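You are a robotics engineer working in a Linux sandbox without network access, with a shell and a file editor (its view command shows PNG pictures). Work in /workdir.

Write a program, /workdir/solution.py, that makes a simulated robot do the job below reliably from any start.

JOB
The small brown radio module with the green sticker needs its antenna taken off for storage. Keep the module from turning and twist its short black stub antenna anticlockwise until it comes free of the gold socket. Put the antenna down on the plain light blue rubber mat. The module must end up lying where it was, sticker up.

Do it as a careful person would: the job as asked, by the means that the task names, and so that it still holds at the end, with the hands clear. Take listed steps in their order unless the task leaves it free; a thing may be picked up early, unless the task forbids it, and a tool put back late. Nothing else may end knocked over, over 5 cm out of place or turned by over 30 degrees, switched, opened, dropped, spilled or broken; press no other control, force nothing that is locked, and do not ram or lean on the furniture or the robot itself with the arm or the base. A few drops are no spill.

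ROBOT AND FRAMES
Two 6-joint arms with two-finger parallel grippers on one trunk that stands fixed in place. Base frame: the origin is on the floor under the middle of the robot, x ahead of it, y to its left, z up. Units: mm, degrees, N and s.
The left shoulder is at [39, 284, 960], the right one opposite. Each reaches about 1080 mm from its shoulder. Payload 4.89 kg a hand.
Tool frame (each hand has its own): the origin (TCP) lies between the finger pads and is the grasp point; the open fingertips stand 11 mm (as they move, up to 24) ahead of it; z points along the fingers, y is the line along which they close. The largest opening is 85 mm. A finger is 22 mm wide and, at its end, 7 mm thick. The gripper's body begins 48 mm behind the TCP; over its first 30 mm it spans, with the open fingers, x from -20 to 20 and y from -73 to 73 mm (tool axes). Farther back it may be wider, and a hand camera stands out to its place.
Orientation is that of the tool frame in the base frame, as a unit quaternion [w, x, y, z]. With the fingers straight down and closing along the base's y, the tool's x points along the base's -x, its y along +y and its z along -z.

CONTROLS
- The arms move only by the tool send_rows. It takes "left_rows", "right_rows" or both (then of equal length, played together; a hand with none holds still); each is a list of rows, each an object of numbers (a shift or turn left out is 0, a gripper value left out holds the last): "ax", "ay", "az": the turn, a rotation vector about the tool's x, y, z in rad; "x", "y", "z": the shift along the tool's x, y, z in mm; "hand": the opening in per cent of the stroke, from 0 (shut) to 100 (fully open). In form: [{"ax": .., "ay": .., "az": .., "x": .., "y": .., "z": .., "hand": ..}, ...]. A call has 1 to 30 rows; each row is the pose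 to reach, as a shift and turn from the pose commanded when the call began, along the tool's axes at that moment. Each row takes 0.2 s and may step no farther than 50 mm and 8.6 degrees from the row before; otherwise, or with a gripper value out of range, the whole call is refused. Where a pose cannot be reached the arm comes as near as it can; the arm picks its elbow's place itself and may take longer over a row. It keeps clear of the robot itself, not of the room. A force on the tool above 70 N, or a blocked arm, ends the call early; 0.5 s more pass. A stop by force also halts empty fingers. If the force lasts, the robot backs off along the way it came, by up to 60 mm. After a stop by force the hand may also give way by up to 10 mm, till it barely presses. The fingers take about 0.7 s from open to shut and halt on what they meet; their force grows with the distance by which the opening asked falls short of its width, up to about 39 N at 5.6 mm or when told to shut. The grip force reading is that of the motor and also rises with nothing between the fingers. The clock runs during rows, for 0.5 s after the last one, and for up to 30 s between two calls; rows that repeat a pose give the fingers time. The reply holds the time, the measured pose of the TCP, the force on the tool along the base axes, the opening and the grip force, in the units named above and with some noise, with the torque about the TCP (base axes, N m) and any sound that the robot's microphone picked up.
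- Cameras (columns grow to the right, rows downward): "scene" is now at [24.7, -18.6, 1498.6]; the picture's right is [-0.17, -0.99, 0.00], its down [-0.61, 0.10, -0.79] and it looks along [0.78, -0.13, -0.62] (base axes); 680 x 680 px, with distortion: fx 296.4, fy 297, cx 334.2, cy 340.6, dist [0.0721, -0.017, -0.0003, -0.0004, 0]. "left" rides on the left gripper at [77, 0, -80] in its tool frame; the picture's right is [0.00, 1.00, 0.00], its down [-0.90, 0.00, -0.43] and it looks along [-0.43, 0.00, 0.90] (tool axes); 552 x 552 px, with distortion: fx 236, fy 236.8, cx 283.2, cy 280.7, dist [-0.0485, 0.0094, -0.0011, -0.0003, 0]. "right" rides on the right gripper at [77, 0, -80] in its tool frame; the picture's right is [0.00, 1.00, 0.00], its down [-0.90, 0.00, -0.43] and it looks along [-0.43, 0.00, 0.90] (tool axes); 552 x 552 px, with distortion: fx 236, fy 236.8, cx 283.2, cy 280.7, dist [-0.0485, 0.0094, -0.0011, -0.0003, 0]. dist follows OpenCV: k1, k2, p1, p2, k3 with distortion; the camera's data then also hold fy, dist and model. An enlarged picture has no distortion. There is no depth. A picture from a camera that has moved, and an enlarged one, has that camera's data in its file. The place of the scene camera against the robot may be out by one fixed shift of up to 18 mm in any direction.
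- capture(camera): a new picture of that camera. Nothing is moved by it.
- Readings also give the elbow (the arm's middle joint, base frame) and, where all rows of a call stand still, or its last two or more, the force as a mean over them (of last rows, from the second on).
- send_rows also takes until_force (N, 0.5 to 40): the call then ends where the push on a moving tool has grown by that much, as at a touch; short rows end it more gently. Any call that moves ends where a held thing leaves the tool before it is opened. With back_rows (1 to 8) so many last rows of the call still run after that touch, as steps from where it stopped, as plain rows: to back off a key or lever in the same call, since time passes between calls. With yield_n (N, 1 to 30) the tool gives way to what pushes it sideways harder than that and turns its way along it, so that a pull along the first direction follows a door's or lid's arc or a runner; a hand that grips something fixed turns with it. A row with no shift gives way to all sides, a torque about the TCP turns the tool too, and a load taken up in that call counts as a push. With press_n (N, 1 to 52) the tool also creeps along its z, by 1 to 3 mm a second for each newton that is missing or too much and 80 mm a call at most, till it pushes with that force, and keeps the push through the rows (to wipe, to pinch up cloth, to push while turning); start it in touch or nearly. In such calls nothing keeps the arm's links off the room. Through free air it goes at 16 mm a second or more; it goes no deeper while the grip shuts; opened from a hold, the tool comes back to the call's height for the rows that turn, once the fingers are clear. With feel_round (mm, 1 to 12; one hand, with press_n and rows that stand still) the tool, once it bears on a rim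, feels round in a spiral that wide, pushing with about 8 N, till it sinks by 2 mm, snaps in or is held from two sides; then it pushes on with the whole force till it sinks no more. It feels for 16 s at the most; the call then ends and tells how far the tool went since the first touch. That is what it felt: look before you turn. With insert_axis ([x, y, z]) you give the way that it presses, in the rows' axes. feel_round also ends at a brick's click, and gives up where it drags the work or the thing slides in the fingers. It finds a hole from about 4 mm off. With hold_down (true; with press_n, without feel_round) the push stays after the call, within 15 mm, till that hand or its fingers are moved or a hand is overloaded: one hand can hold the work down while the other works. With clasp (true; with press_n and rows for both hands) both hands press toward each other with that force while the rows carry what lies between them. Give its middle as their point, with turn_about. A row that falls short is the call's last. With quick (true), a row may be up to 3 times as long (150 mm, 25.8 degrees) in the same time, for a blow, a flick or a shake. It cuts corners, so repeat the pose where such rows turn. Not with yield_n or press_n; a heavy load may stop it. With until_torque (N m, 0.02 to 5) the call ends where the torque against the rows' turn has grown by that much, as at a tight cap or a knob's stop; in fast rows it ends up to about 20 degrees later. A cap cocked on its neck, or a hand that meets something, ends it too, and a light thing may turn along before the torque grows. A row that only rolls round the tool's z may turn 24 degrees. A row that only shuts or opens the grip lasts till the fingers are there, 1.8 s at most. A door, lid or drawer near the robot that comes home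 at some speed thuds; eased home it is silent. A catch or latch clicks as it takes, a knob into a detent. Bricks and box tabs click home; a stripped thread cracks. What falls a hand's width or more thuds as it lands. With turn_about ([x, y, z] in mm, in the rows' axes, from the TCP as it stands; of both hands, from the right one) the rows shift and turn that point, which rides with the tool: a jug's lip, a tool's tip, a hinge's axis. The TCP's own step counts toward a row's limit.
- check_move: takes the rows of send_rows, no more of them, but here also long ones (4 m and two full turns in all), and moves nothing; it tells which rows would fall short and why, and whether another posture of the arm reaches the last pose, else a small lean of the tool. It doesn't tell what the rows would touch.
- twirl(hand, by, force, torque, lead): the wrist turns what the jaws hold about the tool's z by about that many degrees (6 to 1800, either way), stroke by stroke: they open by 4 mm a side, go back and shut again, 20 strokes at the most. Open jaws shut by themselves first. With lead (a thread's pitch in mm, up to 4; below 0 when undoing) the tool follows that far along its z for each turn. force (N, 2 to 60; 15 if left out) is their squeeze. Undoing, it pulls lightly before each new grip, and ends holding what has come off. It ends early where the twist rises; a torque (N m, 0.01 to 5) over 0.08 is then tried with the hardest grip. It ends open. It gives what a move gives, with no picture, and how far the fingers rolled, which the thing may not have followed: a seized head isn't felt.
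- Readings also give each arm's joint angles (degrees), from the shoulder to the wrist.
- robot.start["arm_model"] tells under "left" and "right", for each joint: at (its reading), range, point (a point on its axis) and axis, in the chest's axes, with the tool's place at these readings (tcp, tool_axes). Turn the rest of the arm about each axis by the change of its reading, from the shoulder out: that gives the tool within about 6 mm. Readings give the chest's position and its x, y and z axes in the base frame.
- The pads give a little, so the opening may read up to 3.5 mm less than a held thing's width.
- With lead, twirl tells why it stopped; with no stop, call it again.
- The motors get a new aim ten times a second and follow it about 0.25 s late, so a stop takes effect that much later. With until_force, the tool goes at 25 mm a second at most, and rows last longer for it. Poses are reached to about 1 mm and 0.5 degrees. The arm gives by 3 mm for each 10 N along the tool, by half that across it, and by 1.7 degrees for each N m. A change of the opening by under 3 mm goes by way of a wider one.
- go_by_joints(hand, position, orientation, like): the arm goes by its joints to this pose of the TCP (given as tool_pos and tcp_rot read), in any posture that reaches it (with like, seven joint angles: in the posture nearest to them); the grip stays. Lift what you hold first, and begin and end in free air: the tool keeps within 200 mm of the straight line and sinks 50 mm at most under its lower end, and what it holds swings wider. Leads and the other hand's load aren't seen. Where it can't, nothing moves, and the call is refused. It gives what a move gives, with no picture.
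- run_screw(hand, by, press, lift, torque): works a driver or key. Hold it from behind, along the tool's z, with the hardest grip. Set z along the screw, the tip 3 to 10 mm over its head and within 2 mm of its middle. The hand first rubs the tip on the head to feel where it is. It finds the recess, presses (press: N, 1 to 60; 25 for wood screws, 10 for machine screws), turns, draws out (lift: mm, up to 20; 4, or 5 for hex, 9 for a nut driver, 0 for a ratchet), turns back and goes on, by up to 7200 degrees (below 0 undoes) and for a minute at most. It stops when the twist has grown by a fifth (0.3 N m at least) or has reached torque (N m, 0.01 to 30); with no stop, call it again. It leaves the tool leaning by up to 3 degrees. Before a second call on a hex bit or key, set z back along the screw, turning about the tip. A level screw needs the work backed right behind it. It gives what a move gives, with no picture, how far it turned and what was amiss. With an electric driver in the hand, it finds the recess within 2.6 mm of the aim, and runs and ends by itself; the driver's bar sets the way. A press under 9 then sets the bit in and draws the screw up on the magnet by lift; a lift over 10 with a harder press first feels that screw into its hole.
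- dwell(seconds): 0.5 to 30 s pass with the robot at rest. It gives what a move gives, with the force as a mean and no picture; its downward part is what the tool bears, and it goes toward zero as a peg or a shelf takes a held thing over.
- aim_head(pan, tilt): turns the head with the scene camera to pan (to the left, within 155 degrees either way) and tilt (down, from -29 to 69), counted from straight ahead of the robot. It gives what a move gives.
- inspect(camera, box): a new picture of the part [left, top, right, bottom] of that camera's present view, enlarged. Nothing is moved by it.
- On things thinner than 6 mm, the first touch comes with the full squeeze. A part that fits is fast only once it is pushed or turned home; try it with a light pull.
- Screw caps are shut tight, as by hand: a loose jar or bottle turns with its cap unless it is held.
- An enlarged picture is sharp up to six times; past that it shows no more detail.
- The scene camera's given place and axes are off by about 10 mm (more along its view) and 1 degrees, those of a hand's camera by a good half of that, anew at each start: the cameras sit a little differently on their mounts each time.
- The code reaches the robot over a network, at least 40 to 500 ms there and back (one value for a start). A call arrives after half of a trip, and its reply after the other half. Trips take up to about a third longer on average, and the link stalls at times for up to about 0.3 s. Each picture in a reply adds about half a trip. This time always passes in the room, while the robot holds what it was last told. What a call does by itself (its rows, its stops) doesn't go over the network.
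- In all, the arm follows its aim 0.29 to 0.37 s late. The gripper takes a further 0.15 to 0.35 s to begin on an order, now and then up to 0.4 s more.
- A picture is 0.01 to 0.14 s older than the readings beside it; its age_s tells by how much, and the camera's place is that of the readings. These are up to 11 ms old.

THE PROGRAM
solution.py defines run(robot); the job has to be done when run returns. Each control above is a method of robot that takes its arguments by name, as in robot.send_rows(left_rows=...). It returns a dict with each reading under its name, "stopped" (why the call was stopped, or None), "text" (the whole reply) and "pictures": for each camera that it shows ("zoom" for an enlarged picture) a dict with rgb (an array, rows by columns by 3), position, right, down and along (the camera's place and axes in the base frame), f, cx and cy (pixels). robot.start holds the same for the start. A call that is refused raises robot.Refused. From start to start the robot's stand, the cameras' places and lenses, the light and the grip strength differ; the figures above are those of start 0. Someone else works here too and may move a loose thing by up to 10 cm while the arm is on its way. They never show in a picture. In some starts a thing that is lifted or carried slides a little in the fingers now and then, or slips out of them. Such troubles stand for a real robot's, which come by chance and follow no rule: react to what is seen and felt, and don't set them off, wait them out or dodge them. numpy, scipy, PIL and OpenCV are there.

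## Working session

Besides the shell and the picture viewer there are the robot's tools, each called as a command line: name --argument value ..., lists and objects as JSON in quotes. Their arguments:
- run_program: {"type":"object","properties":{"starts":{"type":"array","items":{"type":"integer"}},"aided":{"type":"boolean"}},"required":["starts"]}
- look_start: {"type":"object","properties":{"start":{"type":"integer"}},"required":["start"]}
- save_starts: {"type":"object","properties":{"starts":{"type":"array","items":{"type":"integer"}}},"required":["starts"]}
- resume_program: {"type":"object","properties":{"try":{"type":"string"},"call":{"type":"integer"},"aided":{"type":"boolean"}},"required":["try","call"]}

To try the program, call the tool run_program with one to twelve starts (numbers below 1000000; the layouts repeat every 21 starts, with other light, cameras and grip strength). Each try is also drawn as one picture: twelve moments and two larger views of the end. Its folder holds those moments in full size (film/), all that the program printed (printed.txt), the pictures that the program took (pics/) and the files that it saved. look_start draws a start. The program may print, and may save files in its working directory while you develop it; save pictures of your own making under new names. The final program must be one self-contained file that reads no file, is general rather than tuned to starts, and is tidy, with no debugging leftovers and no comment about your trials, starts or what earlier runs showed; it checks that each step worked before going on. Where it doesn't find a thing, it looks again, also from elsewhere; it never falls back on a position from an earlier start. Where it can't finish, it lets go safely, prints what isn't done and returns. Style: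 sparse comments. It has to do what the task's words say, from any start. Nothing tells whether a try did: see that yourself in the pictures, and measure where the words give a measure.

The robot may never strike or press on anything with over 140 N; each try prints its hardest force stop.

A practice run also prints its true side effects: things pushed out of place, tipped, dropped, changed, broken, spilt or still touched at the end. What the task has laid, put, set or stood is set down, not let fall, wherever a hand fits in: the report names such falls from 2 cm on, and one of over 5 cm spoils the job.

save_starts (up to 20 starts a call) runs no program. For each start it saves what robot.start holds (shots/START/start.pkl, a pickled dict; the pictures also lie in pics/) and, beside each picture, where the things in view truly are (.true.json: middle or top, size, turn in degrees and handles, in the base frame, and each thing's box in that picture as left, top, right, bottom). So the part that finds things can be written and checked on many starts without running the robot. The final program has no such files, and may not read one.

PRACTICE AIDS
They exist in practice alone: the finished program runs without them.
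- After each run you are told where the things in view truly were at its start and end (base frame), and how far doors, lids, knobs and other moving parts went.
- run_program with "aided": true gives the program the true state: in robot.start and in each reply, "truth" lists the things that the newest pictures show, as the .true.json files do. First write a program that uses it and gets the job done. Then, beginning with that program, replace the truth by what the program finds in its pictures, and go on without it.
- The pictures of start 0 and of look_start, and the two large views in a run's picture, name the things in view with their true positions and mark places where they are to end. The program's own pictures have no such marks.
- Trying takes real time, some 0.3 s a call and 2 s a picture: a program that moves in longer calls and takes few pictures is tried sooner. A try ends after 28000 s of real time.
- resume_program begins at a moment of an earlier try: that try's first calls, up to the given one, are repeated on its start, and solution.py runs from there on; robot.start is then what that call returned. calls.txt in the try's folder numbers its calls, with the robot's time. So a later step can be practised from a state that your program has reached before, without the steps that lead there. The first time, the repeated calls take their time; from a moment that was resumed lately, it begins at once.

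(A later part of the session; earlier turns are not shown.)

View /workdir/pics/a.png

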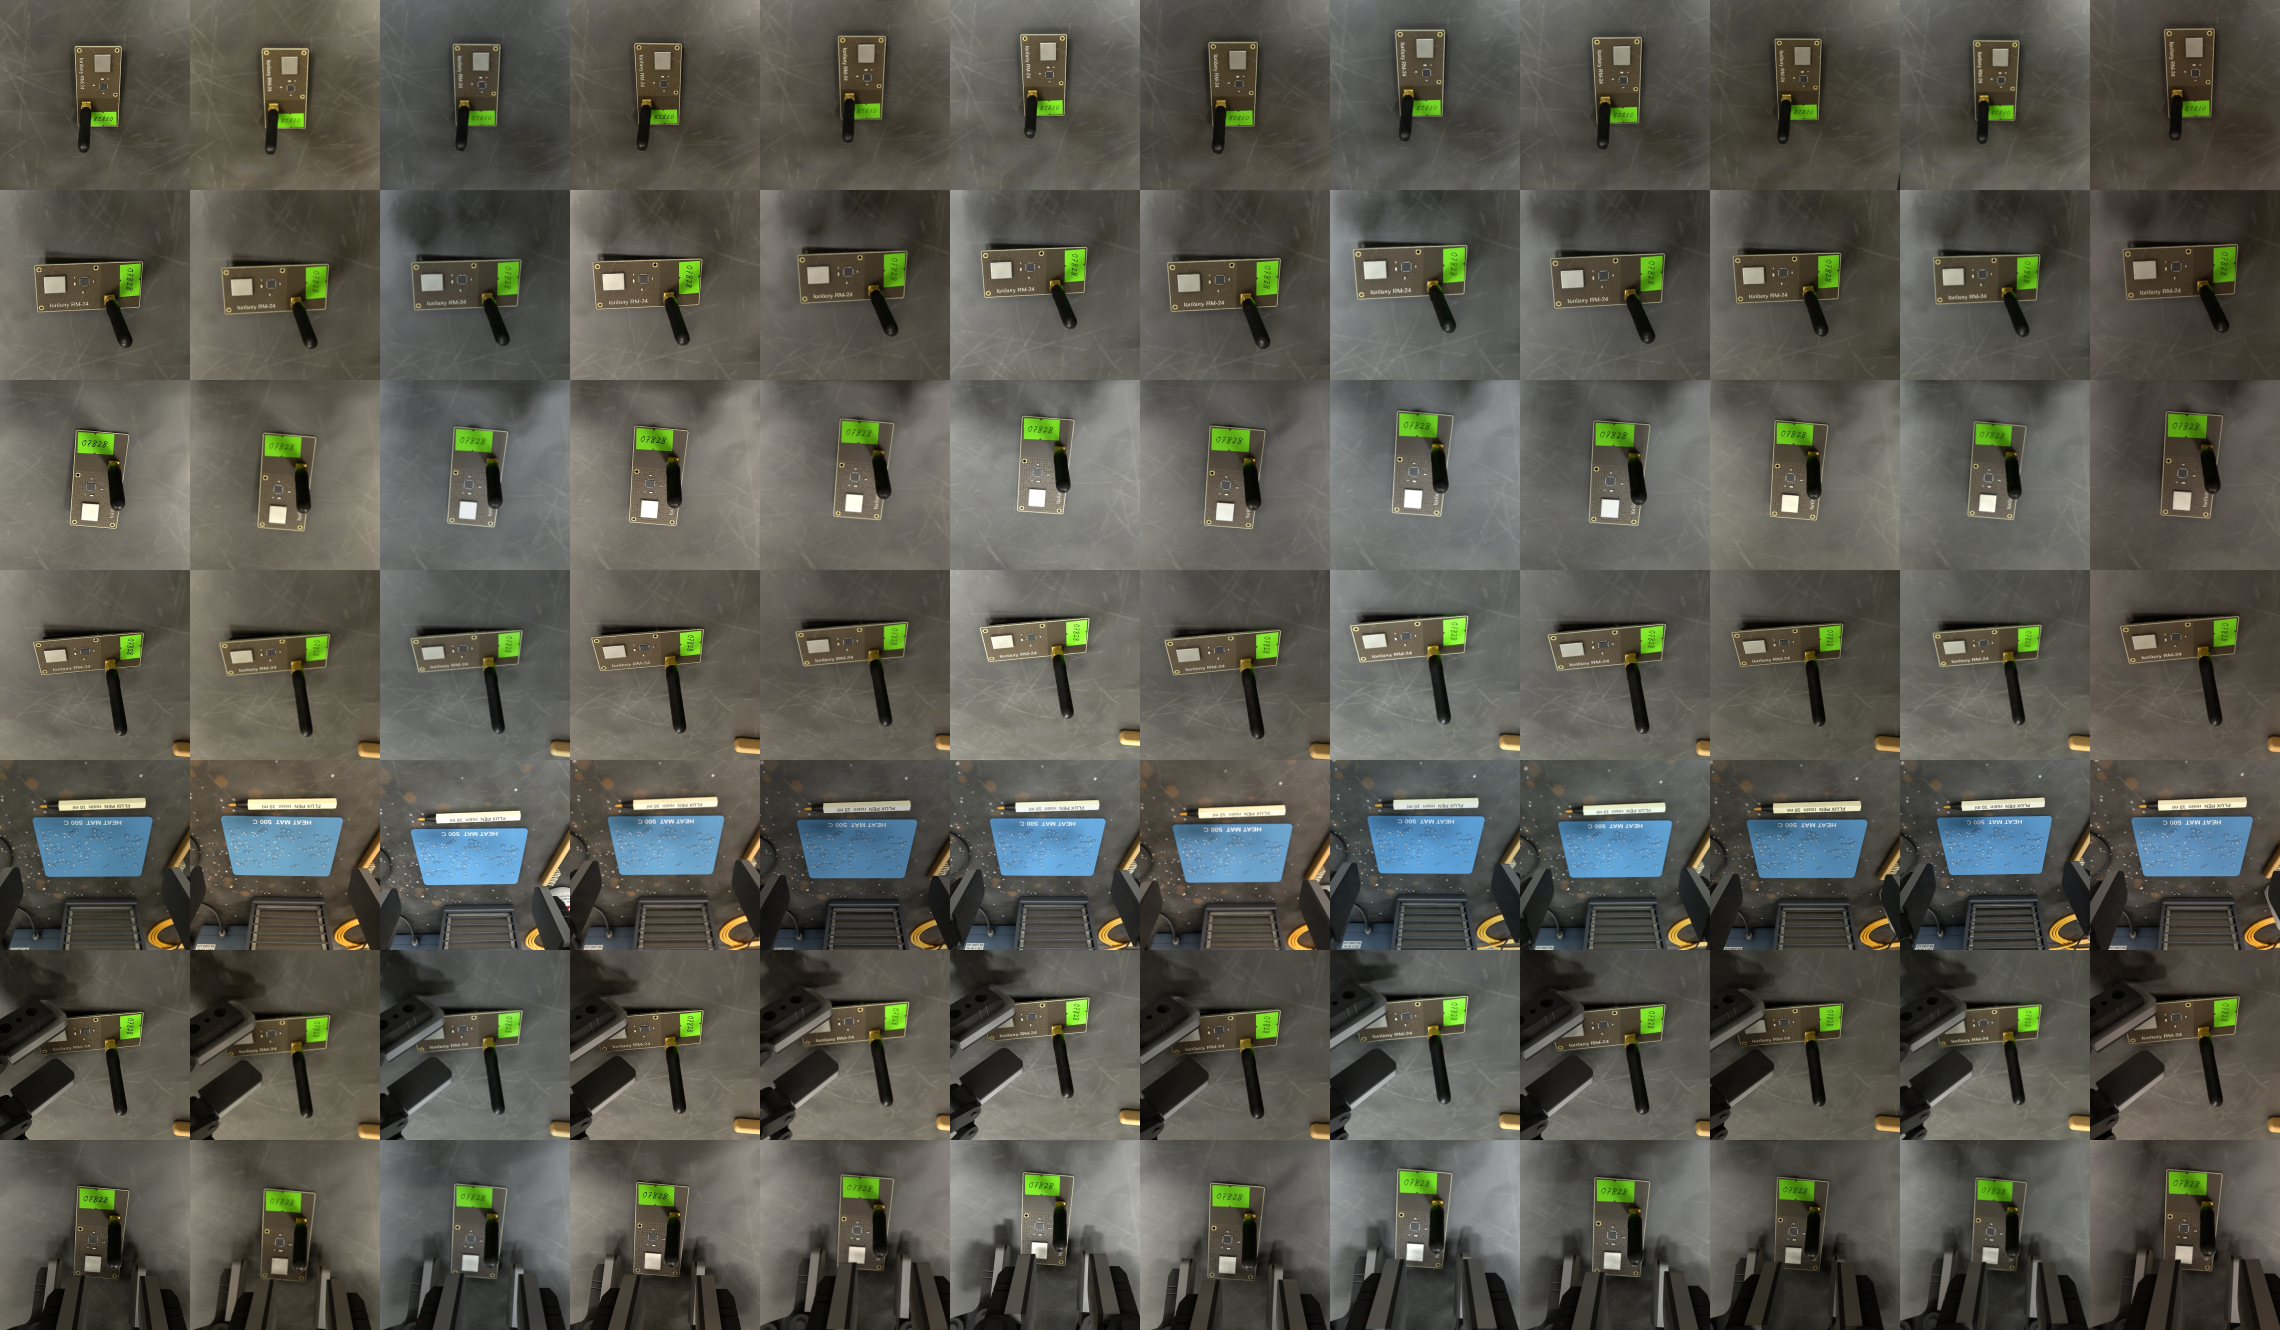

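```bash
cd /workdir; python3 - <<'EOF'
import cv2, numpy as np
H=cv2.getPerspectiveTransform(np.float32([[80,60],[618,56],[587,1166],[146,1170]]),np.float32([[-33,-15.5],[-33,15.5],[33,15.5],[33,-15.5]]))
for n,p in dict(st=[(272,972),(568,960),(571,1145),(268,1158)],inner=[(94,72),(606,69),(578,1157),(156,1160)],base=[(183,822),(279,822)],rings=[(135,116),(563,111),(552,731)]).items():
    print(n,np.round(cv2.perspectiveTransform(np.float32([p]),H)[0],2).tolist())
EOF
cat > dev/p1_geom.py <<'EOF'
"""Unscrew the stub antenna from the radio module and lay it on the light blue mat."""
import math

import cv2
import numpy as np
from scipy import ndimage
from scipy.optimize import least_squares
from scipy.spatial.transform import Rotation

UP = np.array([0.0, 0.0, 1.0])
AXES = ("right", "down", "along")
BENCH_GUESS = 800.0  # only aims the first looks; the height is then measured

# The module in its own frame: origin mid top face, x toward the sticker, z along the antenna.
RIM = np.array([[-32.4, -14.9], [32.4, -14.9], [32.4, 14.9], [-32.4, 14.9]])
STICKER = np.array([[19.5, -6.3], [31.9, -6.8], [31.5, 14.2], [19.0, 14.0]])
SOCKET = np.array([13.0, -9.0, 0.0])
BOARD_WIDTH = 31.0
BOARD_HEIGHT = 5.6  # of the origin over the bench
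PITCH = 7.0  # its pin headers prop up the end away from the sticker
ANTENNA_TOP, ANTENNA_LENGTH, ANTENNA_RADIUS = 52.5, 49.0, 3.9
MAT_SIZE = (110.0, 150.0)


class Trouble(Exception):
    pass


def unit(v):
    return np.asarray(v, float) / np.linalg.norm(v)


def heading(degrees):
    return np.array([math.cos(math.radians(degrees)), math.sin(math.radians(degrees)), 0.0])


def bearing(v):
    return math.degrees(math.atan2(v[1], v[0]))


def frame(z, x):
    z = unit(z)
    x = unit(x - z * (x @ z))
    return np.column_stack([x, np.cross(z, x), z])


def leaning(azimuth, slope, camera_up=False):
    """Tool axes that point toward the azimuth, so many degrees below level."""
    c, s = math.cos(math.radians(slope)), math.sin(math.radians(slope))
    x = heading(azimuth) * s + UP * c
    return frame(heading(azimuth) * c - UP * s, x if camera_up else -x)


def turn(vector):
    return Rotation.from_rotvec(vector).as_matrix()


def turn_between(a, b):
    return Rotation.from_matrix(a.T @ b).as_rotvec()


def degrees_between(a, b):
    return math.degrees(np.linalg.norm(turn_between(a, b)))


EOF
cat > dev/p2_vision.py <<'EOF'
def project(view, points):
    d = np.asarray(points, float) - view["position"]
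    depth = np.maximum(d @ view["along"], 1.0)
    x, y = d @ view["right"] / depth, d @ view["down"] / depth
    if view.get("dist") is not None:
        k1, k2, p1, p2, k3 = view["dist"]
        r2 = np.minimum(x * x + y * y, 3.0)
        k = 1 + r2 * (k1 + r2 * (k2 + r2 * k3))
        x, y = (x * k + 2 * p1 * x * y + p2 * (r2 + 2 * x * x),
                y * k + p1 * (r2 + 2 * y * y) + 2 * p2 * x * y)
    return np.stack([view["cx"] + view["f"] * x, view["cy"] + view.get("fy", view["f"]) * y], -1)


def sample(image, pixels):
    return ndimage.map_coordinates(image, [pixels[..., 1], pixels[..., 0]], order=1)


def remounted(view, error):
    """The view with the camera's mounting error (shift, turn; its own axes) taken out."""
    axes = np.column_stack([view[k] for k in AXES])
    return dict(view, position=view["position"] + axes @ error[:3],
                **dict(zip(AXES, (axes @ turn(error[3:])).T)))


def top_view(view, centre, half, step):
    """The picture laid onto the level plane through centre, and the point of each cell."""
    ticks = np.arange(-half, half + step / 2, step)
    points = np.stack(np.meshgrid(ticks, ticks, [0.0], indexing="ij"), -1)[:, :, 0] + centre
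    maps = project(view, points).astype(np.float32)
    return cv2.remap(view["rgb"], maps[..., 0], maps[..., 1], cv2.INTER_LINEAR), points


def blobs(mask):
    labels, count = ndimage.label(mask)
    return [labels == i for i in 1 + np.argsort(-np.bincount(labels.ravel(), minlength=count + 1)[1:])[:12]]


def greenness(rgb):
    r, g, b = np.moveaxis(rgb.astype(np.float32), -1, 0)
    return (g - np.maximum(r, b)) / (g + 25)


def find_stickers(view, centre, half, step):
    """Middles of the bright green patches of the sticker's size, likeliest first."""
    rgb, points = top_view(view, centre, half, step)
    green = greenness(rgb)
    mask = (green > 0.16) & (rgb[..., 1] > 70) & (rgb[..., 0] > rgb[..., 2])
    mask = ndimage.binary_fill_holes(ndimage.binary_closing(mask))
    found = [(np.mean(green[b] * rgb[..., 1][b]) * min(b.sum() * step ** 2, 200), points[b].mean(0))
             for b in blobs(mask) if 50 < b.sum() * step ** 2 < 600]
    return [point for _, point in sorted(found, key=lambda f: -f[0])]


def outline(corners, margin, spacing=1.5):
    """Points along a polygon on the board, and their outward normals."""
    points, normals = [], []
    for a, b in zip(corners, np.roll(corners, -1, 0)):
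        length, along = np.linalg.norm(b - a), unit(b - a)
        for s in np.linspace(margin, length - margin, int(length / spacing)):
            points.append([*(a + s * along), 0.0])
            normals.append([along[1], -along[0], 0.0])
    return np.array(points), np.array(normals)


def antenna_outline(view, pose):
    heights = np.arange(24.0, ANTENNA_TOP - 5, 1.5)[:, None] * UP + SOCKET
    side = unit(np.cross(UP, pose[1].T @ (view["position"] - pose[0]) - SOCKET))
    normals = np.repeat([side, -side], len(heights), 0)
    return np.tile(heights, (2, 1)) + ANTENNA_RADIUS * normals, normals


def edges(view, pose, reach, antenna):
    """Edges seen near those of the model: model points, pixels, normals (mm per pixel)."""
    grey = np.log(view["rgb"].mean(2) + 8.0)
    pale = np.log(view["rgb"].min(2) + 20.0)
    parts = [(pale, *outline(RIM, 2.0)), (-2 * greenness(view["rgb"]), *outline(STICKER, 1.5))]
    if antenna:
        parts.append((grey, *antenna_outline(view, pose)))
    offsets = np.arange(-reach - 0.3, reach + 0.31, 0.05)
    found = []
    for image, points, normals in parts:
        def seen(p):
            return project(view, p @ pose[1].T + pose[0])
        tangent = seen(points + np.cross(UP, normals) if image is not grey else points + UP) - seen(points)
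        tangent /= np.linalg.norm(tangent, axis=1, keepdims=True)
        pixels = seen(points[:, None] + offsets[:, None] * normals[:, None])
        profile = sum(sample(image, pixels + k * tangent[:, None]) for k in (-1.5, 0, 1.5)) / 3
        rise = ndimage.gaussian_filter1d(profile, 2.5, axis=1, order=1, mode="nearest") / 0.05
        best = np.argmax(rise * (1 - 0.5 * (offsets / offsets[-1]) ** 2), 1)
        rows = np.arange(len(points))
        good = (rise[rows, best] > 0.25) & (np.abs(offsets[best]) < reach)
        scale = np.linalg.norm(pose[0] - view["position"]) / view["f"]
        found.append((points[good], pixels[rows, best][good], scale * tangent[good][:, ::-1] * [1, -1]))
    return [np.concatenate(f) for f in zip(*found)]


def misfit(view, pose, found):
    points, pixels, normals = found
    return np.sum((project(view, points @ pose[1].T + pose[0]) - pixels) * normals, 1)


def fit(views, found, pose, error, calibrate=False, sure=(30.0, 8.0)):
    """The module's pose, and if asked the camera's mounting error, that best explain the edges."""
    def state(x):
        return (pose[0] + x[:3], pose[1] @ turn(np.radians(x[3:6]))), \
            error + np.r_[x[6:9], np.radians(x[9:])] if calibrate else error

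    def residuals(x):
        now, mount = state(x)
        spread = np.repeat([*sure, 8.0, 1.0], 3)[:len(x)]
        return np.concatenate([misfit(remounted(v, mount), now, f) for v, f in zip(views, found)] + [0.1 * x / spread])

    x = np.zeros(12 if calibrate else 6)
    for tolerance in (1.0, 0.15):
        x = least_squares(residuals, x, loss="cauchy", f_scale=tolerance, max_nfev=25, diff_step=None).x
    return state(x)


def follow(view, pose, error, antenna, sure=(30.0, 8.0)):
    """Refine a near pose in one view; also gives the edges and the share of the outline that agrees."""
    true_view = remounted(view, error)
    for reach in (2.5, 1.5, 0.8, 0.5):
        found = edges(true_view, pose, reach, antenna and reach < 2)
        if len(found[0]) < 30:
            return pose, found, 0.0
        pose, _ = fit([view], [found], pose, error, sure=sure)
    agree = (np.abs(misfit(true_view, pose, found)) < 0.15) & (found[0][:, 2] == 0)
    return pose, found, agree.sum() / (len(outline(RIM, 2.0)[0]) + len(outline(STICKER, 1.5)[0]))


def find_module(view, centre, error, antenna=True):
    """The module's pose in a close view and the edges that show it, or None."""
    true_view = remounted(view, error)
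    pale = np.log(view["rgb"].min(2) + 20.0)
    blur = 0.6 * view["f"] / np.linalg.norm(centre - view["position"])
    ridges = np.clip(cv2.GaussianBlur(pale, (0, 0), blur) - cv2.GaussianBlur(pale, (0, 0), 3 * blur), -0.05, 0.1)
    rim, middle = outline(RIM * 1.015, 2.0, 3.0)[0], np.r_[STICKER.mean(0), 0.0]
    shifts = np.array([[x, y, z] for x in range(-2, 3) for y in range(-2, 3) for z in (-3, 0, 3)], float)
    for sticker in find_stickers(true_view, centre, 160, 0.7)[:2]:
        ray = (sticker - true_view["position"]) / (sticker - true_view["position"])[2]
        origins = sticker + shifts * [1, 1, 0] + 3 * shifts[:, 2:] * ray
        guesses = []
        for yaw in range(0, 360, 2):
            axes = turn(math.radians(yaw) * UP) @ turn([0, math.radians(PITCH), 0])
            scores = sample(ridges, project(true_view, origins[:, None] + (rim - middle) @ axes.T)).mean(1)
            guesses.append((scores.max(), origins[scores.argmax()] - axes @ middle, axes))
        for _, *guess in sorted(guesses, key=lambda g: -g[0])[:3]:
            pose, found, share = follow(view, guess, error, antenna)
            if share > 0.55:
                return pose, found
    return None


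EOF
cat > dev/test_fit.py <<'EOF'
import pickle, time, sys
exec(open('dev/p1_geom.py').read()); exec(open('dev/p2_vision.py').read())
np.set_printoptions(precision=2,suppress=True,linewidth=200)
ALL=[]
for s in range(1,13):
    V=pickle.load(open(f'runs/013_start{s}/views.pkl','rb'))
    M=np.array(V[0][4]['radio module']['centre']); N=np.array(V[0][4]['stub antenna']['centre'])
    views=[];found=[];t=time.time();poses=[]
    for i in range(4):
        r=find_module(V[i][1],np.r_[M[:2]+[20,10],803],np.zeros(6))
        if r is None: print('fail',s,i); continue
        views.append(V[i][1]);found.append(r[1]);poses.append(r[0])
    pose,err=fit(views,found,poses[0],np.zeros(6),True)
    res=[misfit(remounted(v,err),pose,f) for v,f in zip(views,found)]
    print(s,'pos',pose[0]-M,'rpy',np.degrees(Rotation.from_matrix(pose[1]).as_rotvec()),'ant',pose[0]+pose[1]@(SOCKET+UP*(ANTENNA_TOP-24.5))-N,'err',err[:3],np.degrees(err[3:]),'med',np.array([np.median(abs(r)) for r in res]),[len(r) for r in res],round(time.time()-t,1))
    for i in (5,6):
        p,f,sh=follow(V[i][1],(pose[0]+[1.5,-1,0.5],pose[1]@turn([0,0.02,0.02])),err,True)
        print('     ',i,round(sh,2),p[0]-pose[0],np.degrees(turn_between(pose[1],p[1])),'top',(p[0]+p[1]@(SOCKET+UP*45))-(pose[0]+pose[1]@(SOCKET+UP*45)))
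    ALL.append((views,found,pose,err))
pickle.dump(ALL,open('dev/all.pkl','wb'))
EOF
python3 dev/test_fit.py
```

```text
st [[19.260000228881836, -6.190000057220459], [18.6299991607666, 13.829999923706055], [31.469999313354492, 14.34000015258789], [32.209999084472656, -6.900000095367432]]
inner [[-32.40999984741211, -14.729999542236328], [-32.369998931884766, 14.829999923706055], [32.34000015258789, 14.850000381469727], [32.279998779296875, -14.760000228881836]]
base [[9.420000076293945, -11.710000038146973], [9.470000267028809, -5.400000095367432]]
rings [[-30.229999542236328, -12.5], [-30.309999465942383, 12.390000343322754], [3.930000066757202, 12.449999809265137]]
1 pos [ 0.26 -0.27 -1.21] rpy [-0.48  6.49 -1.3 ] ant [ 0.15 -0.37 -1.78] err [ 3.   -4.48 -1.28] [ 0.15 -1.37  0.97] med [0.14 0.16 0.1  0.05] [160, 174, 179, 188] 0.9
      5 0.63 [ 0.03 -0.73 -0.68] [-0.39 -0.31  0.33] top [-0.14 -0.34 -0.53]
      6 0.69 [ 1.75 -0.09  2.92] [ 0.22 -2.06 -0.14] top [ 0.16 -0.25  3.51]
2 pos [ 0.64  0.48 -0.85] rpy [ 0.2   6.69 -0.43] ant [ 0.75  0.27 -1.58] err [ 2.23 -3.65 -3.7 ] [ 0.45 -0.43  0.33] med [0.13 0.09 0.1  0.05] [164, 153, 163, 154] 0.9
      5 0.55 [-0.45  0.82  0.82] [ 0.16 -1.09  1.25] top [-1.09  0.97  1.12]
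      6 0.75 [ 1.95 -0.06  3.23] [-0.44 -2.15 -0.17] top [0.3  0.27 3.96]
3 pos [ 0.12 -0.99 -0.  ] rpy [0.06 6.68 0.07] ant [ 0.3  -1.   -0.71] err [ 1.57 -2.58  0.  ] [ 0.08 -0.74 -0.62] med [0.1  0.13 0.11 0.05] [161, 156, 163, 155] 0.8
      5 0.62 [-0.3  -1.22 -1.33] [-0.63  0.21 -0.11] top [-0.15 -0.74 -1.3 ]
      6 0.71 [ 1.17 -0.11  2.19] [-0.12 -2.09 -0.17] top [-0.44 -0.05  2.85]
4 pos [-1.12  1.1  -1.08] rpy [-0.34  6.63 -0.43] ant [-1.03  1.15 -1.71] err [ 5.95 -4.36 -1.14] [-0.05  0.03 -0.05] med [0.11 0.08 0.11 0.07] [174, 176, 179, 188] 0.9
      5 0.63 [-0.11 -0.34 -0.27] [-0.33 -0.11  0.2 ] top [-0.15 -0.03 -0.19]
      6 0.8 [ 2.2  -0.16  3.86] [ 0.01 -2.45 -0.15] top [ 0.31 -0.18  4.59]
5 pos [-1.62 -0.1  -0.39] rpy [ 0.01  6.73 -0.16] ant [-1.45 -0.15 -1.11] err [-3.36  1.33 -0.28] [ 0.32 -0.14  0.33] med [0.1  0.08 0.15 0.06] [159, 157, 163, 154] 0.9
      5 0.56 [-0.34  0.81  0.88] [ 0.1  -0.96  0.98] top [-0.91  0.96  1.14]
      6 0.67 [ 1.68 -0.05  2.99] [-0.18 -2.39 -0.14] top [-0.15  0.07  3.74]
6 pos [-0.89 -0.55 -0.12] rpy [-0.44  6.77 -0.14] ant [-0.7  -0.38 -0.78] err [ 1.66  4.23 -5.8 ] [ 0.18 -0.35  0.49] med [0.2  0.11 0.11 0.03] [165, 161, 175, 160] 0.9
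      5 0.6 [-0.28  1.34  1.39] [ 0.44 -0.59  0.57] top [-0.65  1.12  1.49]
      6 0.69 [ 1.6  -0.59  3.44] [ 0.32 -2.87 -0.2 ] top [-0.62 -0.87  4.25]
7 pos [-0.66 -1.05 -0.08] rpy [-0.43  6.85  0.24] ant [-0.38 -0.79 -0.76] err [ 1.81 -2.09  6.12] [ 0.58 -0.39 -0.19] med [0.2  0.11 0.11 0.04] [164, 160, 171, 173] 0.9
      5 0.65 [ 0.01 -0.25 -0.31] [-0.11  0.09 -0.11] top [ 0.07 -0.19 -0.32]
      6 0.72 [ 1.71 -0.45  2.91] [ 0.45 -2.67 -0.36] top [-0.39 -0.89  3.66]
8 pos [-1.2   0.26 -0.86] rpy [0.08 6.74 0.03] ant [-1.    0.23 -1.59] err [2.19 4.63 7.81] [0.54 0.41 0.29] med [0.13 0.1  0.12 0.05] [163, 156, 166, 153] 0.9
      5 0.6 [-0.13 -0.76 -0.68] [-0.42 -0.    0.07] top [-0.11 -0.41 -0.62]
      6 0.72 [ 1.06 -0.14  2.82] [-0.39 -2.72 -0.15] top [-1.03  0.13  3.7 ]
9 pos [ 0.68  0.3  -0.33] rpy [-0.51  7.01  0.6 ] ant [ 1.09  0.69 -1.05] err [ 0.65 -0.17  9.52] [ 0.12 -0.37 -0.03] med [0.14 0.14 0.13 0.03] [157, 161, 171, 163] 0.9
      5 0.63 [-0.12 -0.64 -0.64] [-0.29  0.12 -0.13] top [-0.04 -0.44 -0.64]
      6 0.69 [ 1.15 -0.22  2.7 ] [ 0.61 -2.68 -0.21] top [-0.92 -0.76  3.42]
10 pos [-1.27  0.93 -1.46] rpy [-0.24  6.51 -0.74] ant [-1.3   0.85 -2.07] err [ 5.72  1.61 -1.64] [0.72 0.01 0.52] med [0.21 0.15 0.16 0.04] [173, 159, 177, 161] 0.9
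      5 0.63 [ 0.12 -0.74 -0.77] [-0.34 -0.35  0.41] top [-0.07 -0.38 -0.61]
      6 0.75 [ 2.28 -0.19  3.36] [-0.62 -2.45 -0.08] top [0.42 0.31 4.18]
11 pos [-1.42 -0.48  0.06] rpy [ 0.07  6.68 -0.34] ant [-1.31 -0.6  -0.65] err [-0.4   2.53 -7.55] [0.75 0.02 0.05] med [0.14 0.1  0.14 0.03] [150, 154, 163, 152] 0.8
      5 0.56 [-0.49  1.65  1.61] [ 0.47 -0.94  0.96] top [-1.06  1.5   1.81]
      6 0.68 [1.71 0.28 2.93] [-0.28 -2.55 -0.12] top [-0.24  0.48  3.74]
12 pos [ 0.47  0.15 -0.5 ] rpy [-0.11  6.49 -0.54] ant [ 0.47  0.06 -1.13] err [-1.45  5.7  10.96] [ 0.48 -0.24  1.09] med [0.11 0.08 0.11 0.03] [162, 159, 172, 160] 0.8
      5 0.6 [ 0.09 -0.36 -0.37] [-0.29 -0.13  0.12] top [ 0.02 -0.11 -0.28]
      6 0.67 [ 1.22 -0.01  2.98] [-0.21 -2.58 -0.16] top [-0.76  0.15  3.78]
```

```bash
cd /workdir && ls -la . dev runs | head -100 && cat dev/p1_geom.py dev/p2_vision.py
```

```text
.:
total 36
drwxr-xr-x  7 agent agent 4096 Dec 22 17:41 .
drwxr-xr-x 22 root  root  4096 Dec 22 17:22 ..
drwxr-xr-x  2 agent agent 4096 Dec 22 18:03 dev
drwxr-xr-x  2 agent agent 4096 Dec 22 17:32 pics
drwxr-xr-x 24 agent agent 4096 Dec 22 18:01 runs
drwxr-xr-x 23 agent agent 4096 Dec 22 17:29 shots
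-rw-r--r--  1 agent agent 4399 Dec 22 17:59 solution.py
drwxr-xr-x  3 agent agent 4096 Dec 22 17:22 start0

dev:
total 43348
drwxr-xr-x 2 agent agent     4096 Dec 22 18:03 .
drwxr-xr-x 7 agent agent     4096 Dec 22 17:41 ..
-rw-r--r-- 1 agent agent 44345895 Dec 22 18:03 all.pkl
-rw-r--r-- 1 agent agent     2326 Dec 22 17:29 base.py
-rw-r--r-- 1 agent agent     1111 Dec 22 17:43 grid.py
-rw-r--r-- 1 agent agent     1314 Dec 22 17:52 ik.py
-rw-r--r-- 1 agent agent      431 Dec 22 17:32 mont.py
-rw-r--r-- 1 agent agent     1855 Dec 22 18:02 p1_geom.py
-rw-r--r-- 1 agent agent     7501 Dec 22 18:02 p2_vision.py
-rw-r--r-- 1 agent agent     1347 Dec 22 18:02 test_fit.py

runs:
total 96
drwxr-xr-x 24 agent agent 4096 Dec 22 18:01 .
drwxr-xr-x  7 agent agent 4096 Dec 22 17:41 ..
drwxr-xr-x  4 agent agent 4096 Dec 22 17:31 003_start0
drwxr-xr-x  3 agent agent 4096 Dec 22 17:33 004_start1
drwxr-xr-x  4 agent agent 4096 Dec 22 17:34 005_start1
drwxr-xr-x  4 agent agent 4096 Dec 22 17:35 006_start0
drwxr-xr-x  4 agent agent 4096 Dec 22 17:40 007_start0
drwxr-xr-x  4 agent agent 4096 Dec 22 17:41 008_start0
drwxr-xr-x  4 agent agent 4096 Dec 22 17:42 009_start0
drwxr-xr-x  4 agent agent 4096 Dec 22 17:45 010_start0
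drwxr-xr-x  4 agent agent 4096 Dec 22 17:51 011_start0
drwxr-xr-x  4 agent agent 4096 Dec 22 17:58 012_start0
drwxr-xr-x  4 agent agent 4096 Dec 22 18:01 013_start1
drwxr-xr-x  4 agent agent 4096 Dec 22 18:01 013_start10
drwxr-xr-x  4 agent agent 4096 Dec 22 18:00 013_start11
drwxr-xr-x  4 agent agent 4096 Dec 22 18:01 013_start12
drwxr-xr-x  4 agent agent 4096 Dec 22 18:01 013_start2
drwxr-xr-x  4 agent agent 4096 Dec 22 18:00 013_start3
drwxr-xr-x  4 agent agent 4096 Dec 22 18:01 013_start4
drwxr-xr-x  4 agent agent 4096 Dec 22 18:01 013_start5
drwxr-xr-x  4 agent agent 4096 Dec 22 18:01 013_start6
drwxr-xr-x  4 agent agent 4096 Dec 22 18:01 013_start7
drwxr-xr-x  4 agent agent 4096 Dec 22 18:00 013_start8
drwxr-xr-x  4 agent agent 4096 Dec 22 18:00 013_start9
"""Unscrew the stub antenna from the radio module and lay it on the light blue mat."""
import math

import cv2
import numpy as np
from scipy import ndimage
from scipy.optimize import least_squares
from scipy.spatial.transform import Rotation

UP = np.array([0.0, 0.0, 1.0])
AXES = ("right", "down", "along")
BENCH_GUESS = 800.0  # only aims the first looks; the height is then measured

# The module in its own frame: origin mid top face, x toward the sticker, z along the antenna.
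RIM = np.array([[-32.4, -14.9], [32.4, -14.9], [32.4, 14.9], [-32.4, 14.9]])
STICKER = np.array([[19.5, -6.3], [31.9, -6.8], [31.5, 14.2], [19.0, 14.0]])
SOCKET = np.array([13.0, -9.0, 0.0])
BOARD_WIDTH = 31.0
BOARD_HEIGHT = 5.6  # of the origin over the bench
PITCH = 7.0  # its pin headers prop up the end away from the sticker
ANTENNA_TOP, ANTENNA_LENGTH, ANTENNA_RADIUS = 52.5, 49.0, 3.9
MAT_SIZE = (110.0, 150.0)


class Trouble(Exception):
    pass


def unit(v):
    return np.asarray(v, float) / np.linalg.norm(v)


def heading(degrees):
    return np.array([math.cos(math.radians(degrees)), math.sin(math.radians(degrees)), 0.0])


def bearing(v):
    return math.degrees(math.atan2(v[1], v[0]))


def frame(z, x):
    z = unit(z)
    x = unit(x - z * (x @ z))
    return np.column_stack([x, np.cross(z, x), z])


def leaning(azimuth, slope, camera_up=False):
    """Tool axes that point toward the azimuth, so many degrees below level."""
    c, s = math.cos(math.radians(slope)), math.sin(math.radians(slope))
    x = heading(azimuth) * s + UP * c
    return frame(heading(azimuth) * c - UP * s, x if camera_up else -x)


def turn(vector):
    return Rotation.from_rotvec(vector).as_matrix()


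def turn_between(a, b):
    return Rotation.from_matrix(a.T @ b).as_rotvec()


def degrees_between(a, b):
    return math.degrees(np.linalg.norm(turn_between(a, b)))


def project(view, points):
    d = np.asarray(points, float) - view["position"]
    depth = np.maximum(d @ view["along"], 1.0)
    x, y = d @ view["right"] / depth, d @ view["down"] / depth
    if view.get("dist") is not None:
        k1, k2, p1, p2, k3 = view["dist"]
        r2 = np.minimum(x * x + y * y, 3.0)
        k = 1 + r2 * (k1 + r2 * (k2 + r2 * k3))
        x, y = (x * k + 2 * p1 * x * y + p2 * (r2 + 2 * x * x),
                y * k + p1 * (r2 + 2 * y * y) + 2 * p2 * x * y)
    return np.stack([view["cx"] + view["f"] * x, view["cy"] + view.get("fy", view["f"]) * y], -1)


def sample(image, pixels):
    return ndimage.map_coordinates(image, [pixels[..., 1], pixels[..., 0]], order=1)


def remounted(view, error):
    """The view with the camera's mounting error (shift, turn; its own axes) taken out."""
    axes = np.column_stack([view[k] for k in AXES])
    return dict(view, position=view["position"] + axes @ error[:3],
                **dict(zip(AXES, (axes @ turn(error[3:])).T)))


def top_view(view, centre, half, step):
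    """The picture laid onto the level plane through centre, and the point of each cell."""
    ticks = np.arange(-half, half + step / 2, step)
    points = np.stack(np.meshgrid(ticks, ticks, [0.0], indexing="ij"), -1)[:, :, 0] + centre
    maps = project(view, points).astype(np.float32)
    return cv2.remap(view["rgb"], maps[..., 0], maps[..., 1], cv2.INTER_LINEAR), points


def blobs(mask):
    labels, count = ndimage.label(mask)
    return [labels == i for i in 1 + np.argsort(-np.bincount(labels.ravel(), minlength=count + 1)[1:])[:12]]


def greenness(rgb):
    r, g, b = np.moveaxis(rgb.astype(np.float32), -1, 0)
    return (g - np.maximum(r, b)) / (g + 25)


def find_stickers(view, centre, half, step):
    """Middles of the bright green patches of the sticker's size, likeliest first."""
    rgb, points = top_view(view, centre, half, step)
    green = greenness(rgb)
    mask = (green > 0.16) & (rgb[..., 1] > 70) & (rgb[..., 0] > rgb[..., 2])
    mask = ndimage.binary_fill_holes(ndimage.binary_closing(mask))
    found = [(np.mean(green[b] * rgb[..., 1][b]) * min(b.sum() * step ** 2, 200), points[b].mean(0))
             for b in blobs(mask) if 50 < b.sum() * step ** 2 < 600]
    return [point for _, point in sorted(found, key=lambda f: -f[0])]


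def outline(corners, margin, spacing=1.5):
    """Points along a polygon on the board, and their outward normals."""
    points, normals = [], []
    for a, b in zip(corners, np.roll(corners, -1, 0)):
        length, along = np.linalg.norm(b - a), unit(b - a)
        for s in np.linspace(margin, length - margin, int(length / spacing)):
            points.append([*(a + s * along), 0.0])
            normals.append([along[1], -along[0], 0.0])
    return np.array(points), np.array(normals)


def antenna_outline(view, pose):
    heights = np.arange(24.0, ANTENNA_TOP - 5, 1.5)[:, None] * UP + SOCKET
    side = unit(np.cross(UP, pose[1].T @ (view["position"] - pose[0]) - SOCKET))
    normals = np.repeat([side, -side], len(heights), 0)
    return np.tile(heights, (2, 1)) + ANTENNA_RADIUS * normals, normals


def edges(view, pose, reach, antenna):
    """Edges seen near those of the model: model points, pixels, normals (mm per pixel)."""
    grey = np.log(view["rgb"].mean(2) + 8.0)
    pale = np.log(view["rgb"].min(2) + 20.0)
    parts = [(pale, *outline(RIM, 2.0)), (-2 * greenness(view["rgb"]), *outline(STICKER, 1.5))]
    if antenna:
        parts.append((grey, *antenna_outline(view, pose)))
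    offsets = np.arange(-reach - 0.3, reach + 0.31, 0.05)
    found = []
    for image, points, normals in parts:
        def seen(p):
            return project(view, p @ pose[1].T + pose[0])
        tangent = seen(points + np.cross(UP, normals) if image is not grey else points + UP) - seen(points)
        tangent /= np.linalg.norm(tangent, axis=1, keepdims=True)
        pixels = seen(points[:, None] + offsets[:, None] * normals[:, None])
        profile = sum(sample(image, pixels + k * tangent[:, None]) for k in (-1.5, 0, 1.5)) / 3
        rise = ndimage.gaussian_filter1d(profile, 2.5, axis=1, order=1, mode="nearest") / 0.05
        best = np.argmax(rise * (1 - 0.5 * (offsets / offsets[-1]) ** 2), 1)
        rows = np.arange(len(points))
        good = (rise[rows, best] > 0.25) & (np.abs(offsets[best]) < reach)
        scale = np.linalg.norm(pose[0] - view["position"]) / view["f"]
        found.append((points[good], pixels[rows, best][good], scale * tangent[good][:, ::-1] * [1, -1]))
    return [np.concatenate(f) for f in zip(*found)]


def misfit(view, pose, found):
    points, pixels, normals = found
    return np.sum((project(view, points @ pose[1].T + pose[0]) - pixels) * normals, 1)


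def fit(views, found, pose, error, calibrate=False, sure=(30.0, 8.0)):
    """The module's pose, and if asked the camera's mounting error, that best explain the edges."""
    def state(x):
        return (pose[0] + x[:3], pose[1] @ turn(np.radians(x[3:6]))), \
            error + np.r_[x[6:9], np.radians(x[9:])] if calibrate else error

    def residuals(x):
        now, mount = state(x)
        spread = np.repeat([*sure, 8.0, 1.0], 3)[:len(x)]
        return np.concatenate([misfit(remounted(v, mount), now, f) for v, f in zip(views, found)] + [0.1 * x / spread])

    x = np.zeros(12 if calibrate else 6)
    for tolerance in (1.0, 0.15):
        x = least_squares(residuals, x, loss="cauchy", f_scale=tolerance, max_nfev=25, diff_step=None).x
    return state(x)


def follow(view, pose, error, antenna, sure=(30.0, 8.0)):
    """Refine a near pose in one view; also gives the edges and the share of the outline that agrees."""
    true_view = remounted(view, error)
    for reach in (2.5, 1.5, 0.8, 0.5):
        found = edges(true_view, pose, reach, antenna and reach < 2)
        if len(found[0]) < 30:
            return pose, found, 0.0
        pose, _ = fit([view], [found], pose, error, sure=sure)
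    agree = (np.abs(misfit(true_view, pose, found)) < 0.15) & (found[0][:, 2] == 0)
    return pose, found, agree.sum() / (len(outline(RIM, 2.0)[0]) + len(outline(STICKER, 1.5)[0]))


def find_module(view, centre, error, antenna=True):
    """The module's pose in a close view and the edges that show it, or None."""
    true_view = remounted(view, error)
    pale = np.log(view["rgb"].min(2) + 20.0)
    blur = 0.6 * view["f"] / np.linalg.norm(centre - view["position"])
    ridges = np.clip(cv2.GaussianBlur(pale, (0, 0), blur) - cv2.GaussianBlur(pale, (0, 0), 3 * blur), -0.05, 0.1)
    rim, middle = outline(RIM * 1.015, 2.0, 3.0)[0], np.r_[STICKER.mean(0), 0.0]
    shifts = np.array([[x, y, z] for x in range(-2, 3) for y in range(-2, 3) for z in (-3, 0, 3)], float)
    for sticker in find_stickers(true_view, centre, 160, 0.7)[:2]:
        ray = (sticker - true_view["position"]) / (sticker - true_view["position"])[2]
        origins = sticker + shifts * [1, 1, 0] + 3 * shifts[:, 2:] * ray
        guesses = []
        for yaw in range(0, 360, 2):
            axes = turn(math.radians(yaw) * UP) @ turn([0, math.radians(PITCH), 0])
            scores = sample(ridges, project(true_view, origins[:, None] + (rim - middle) @ axes.T)).mean(1)
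            guesses.append((scores.max(), origins[scores.argmax()] - axes @ middle, axes))
        for _, *guess in sorted(guesses, key=lambda g: -g[0])[:3]:
            pose, found, share = follow(view, guess, error, antenna)
            if share > 0.55:
                return pose, found
    return None
```

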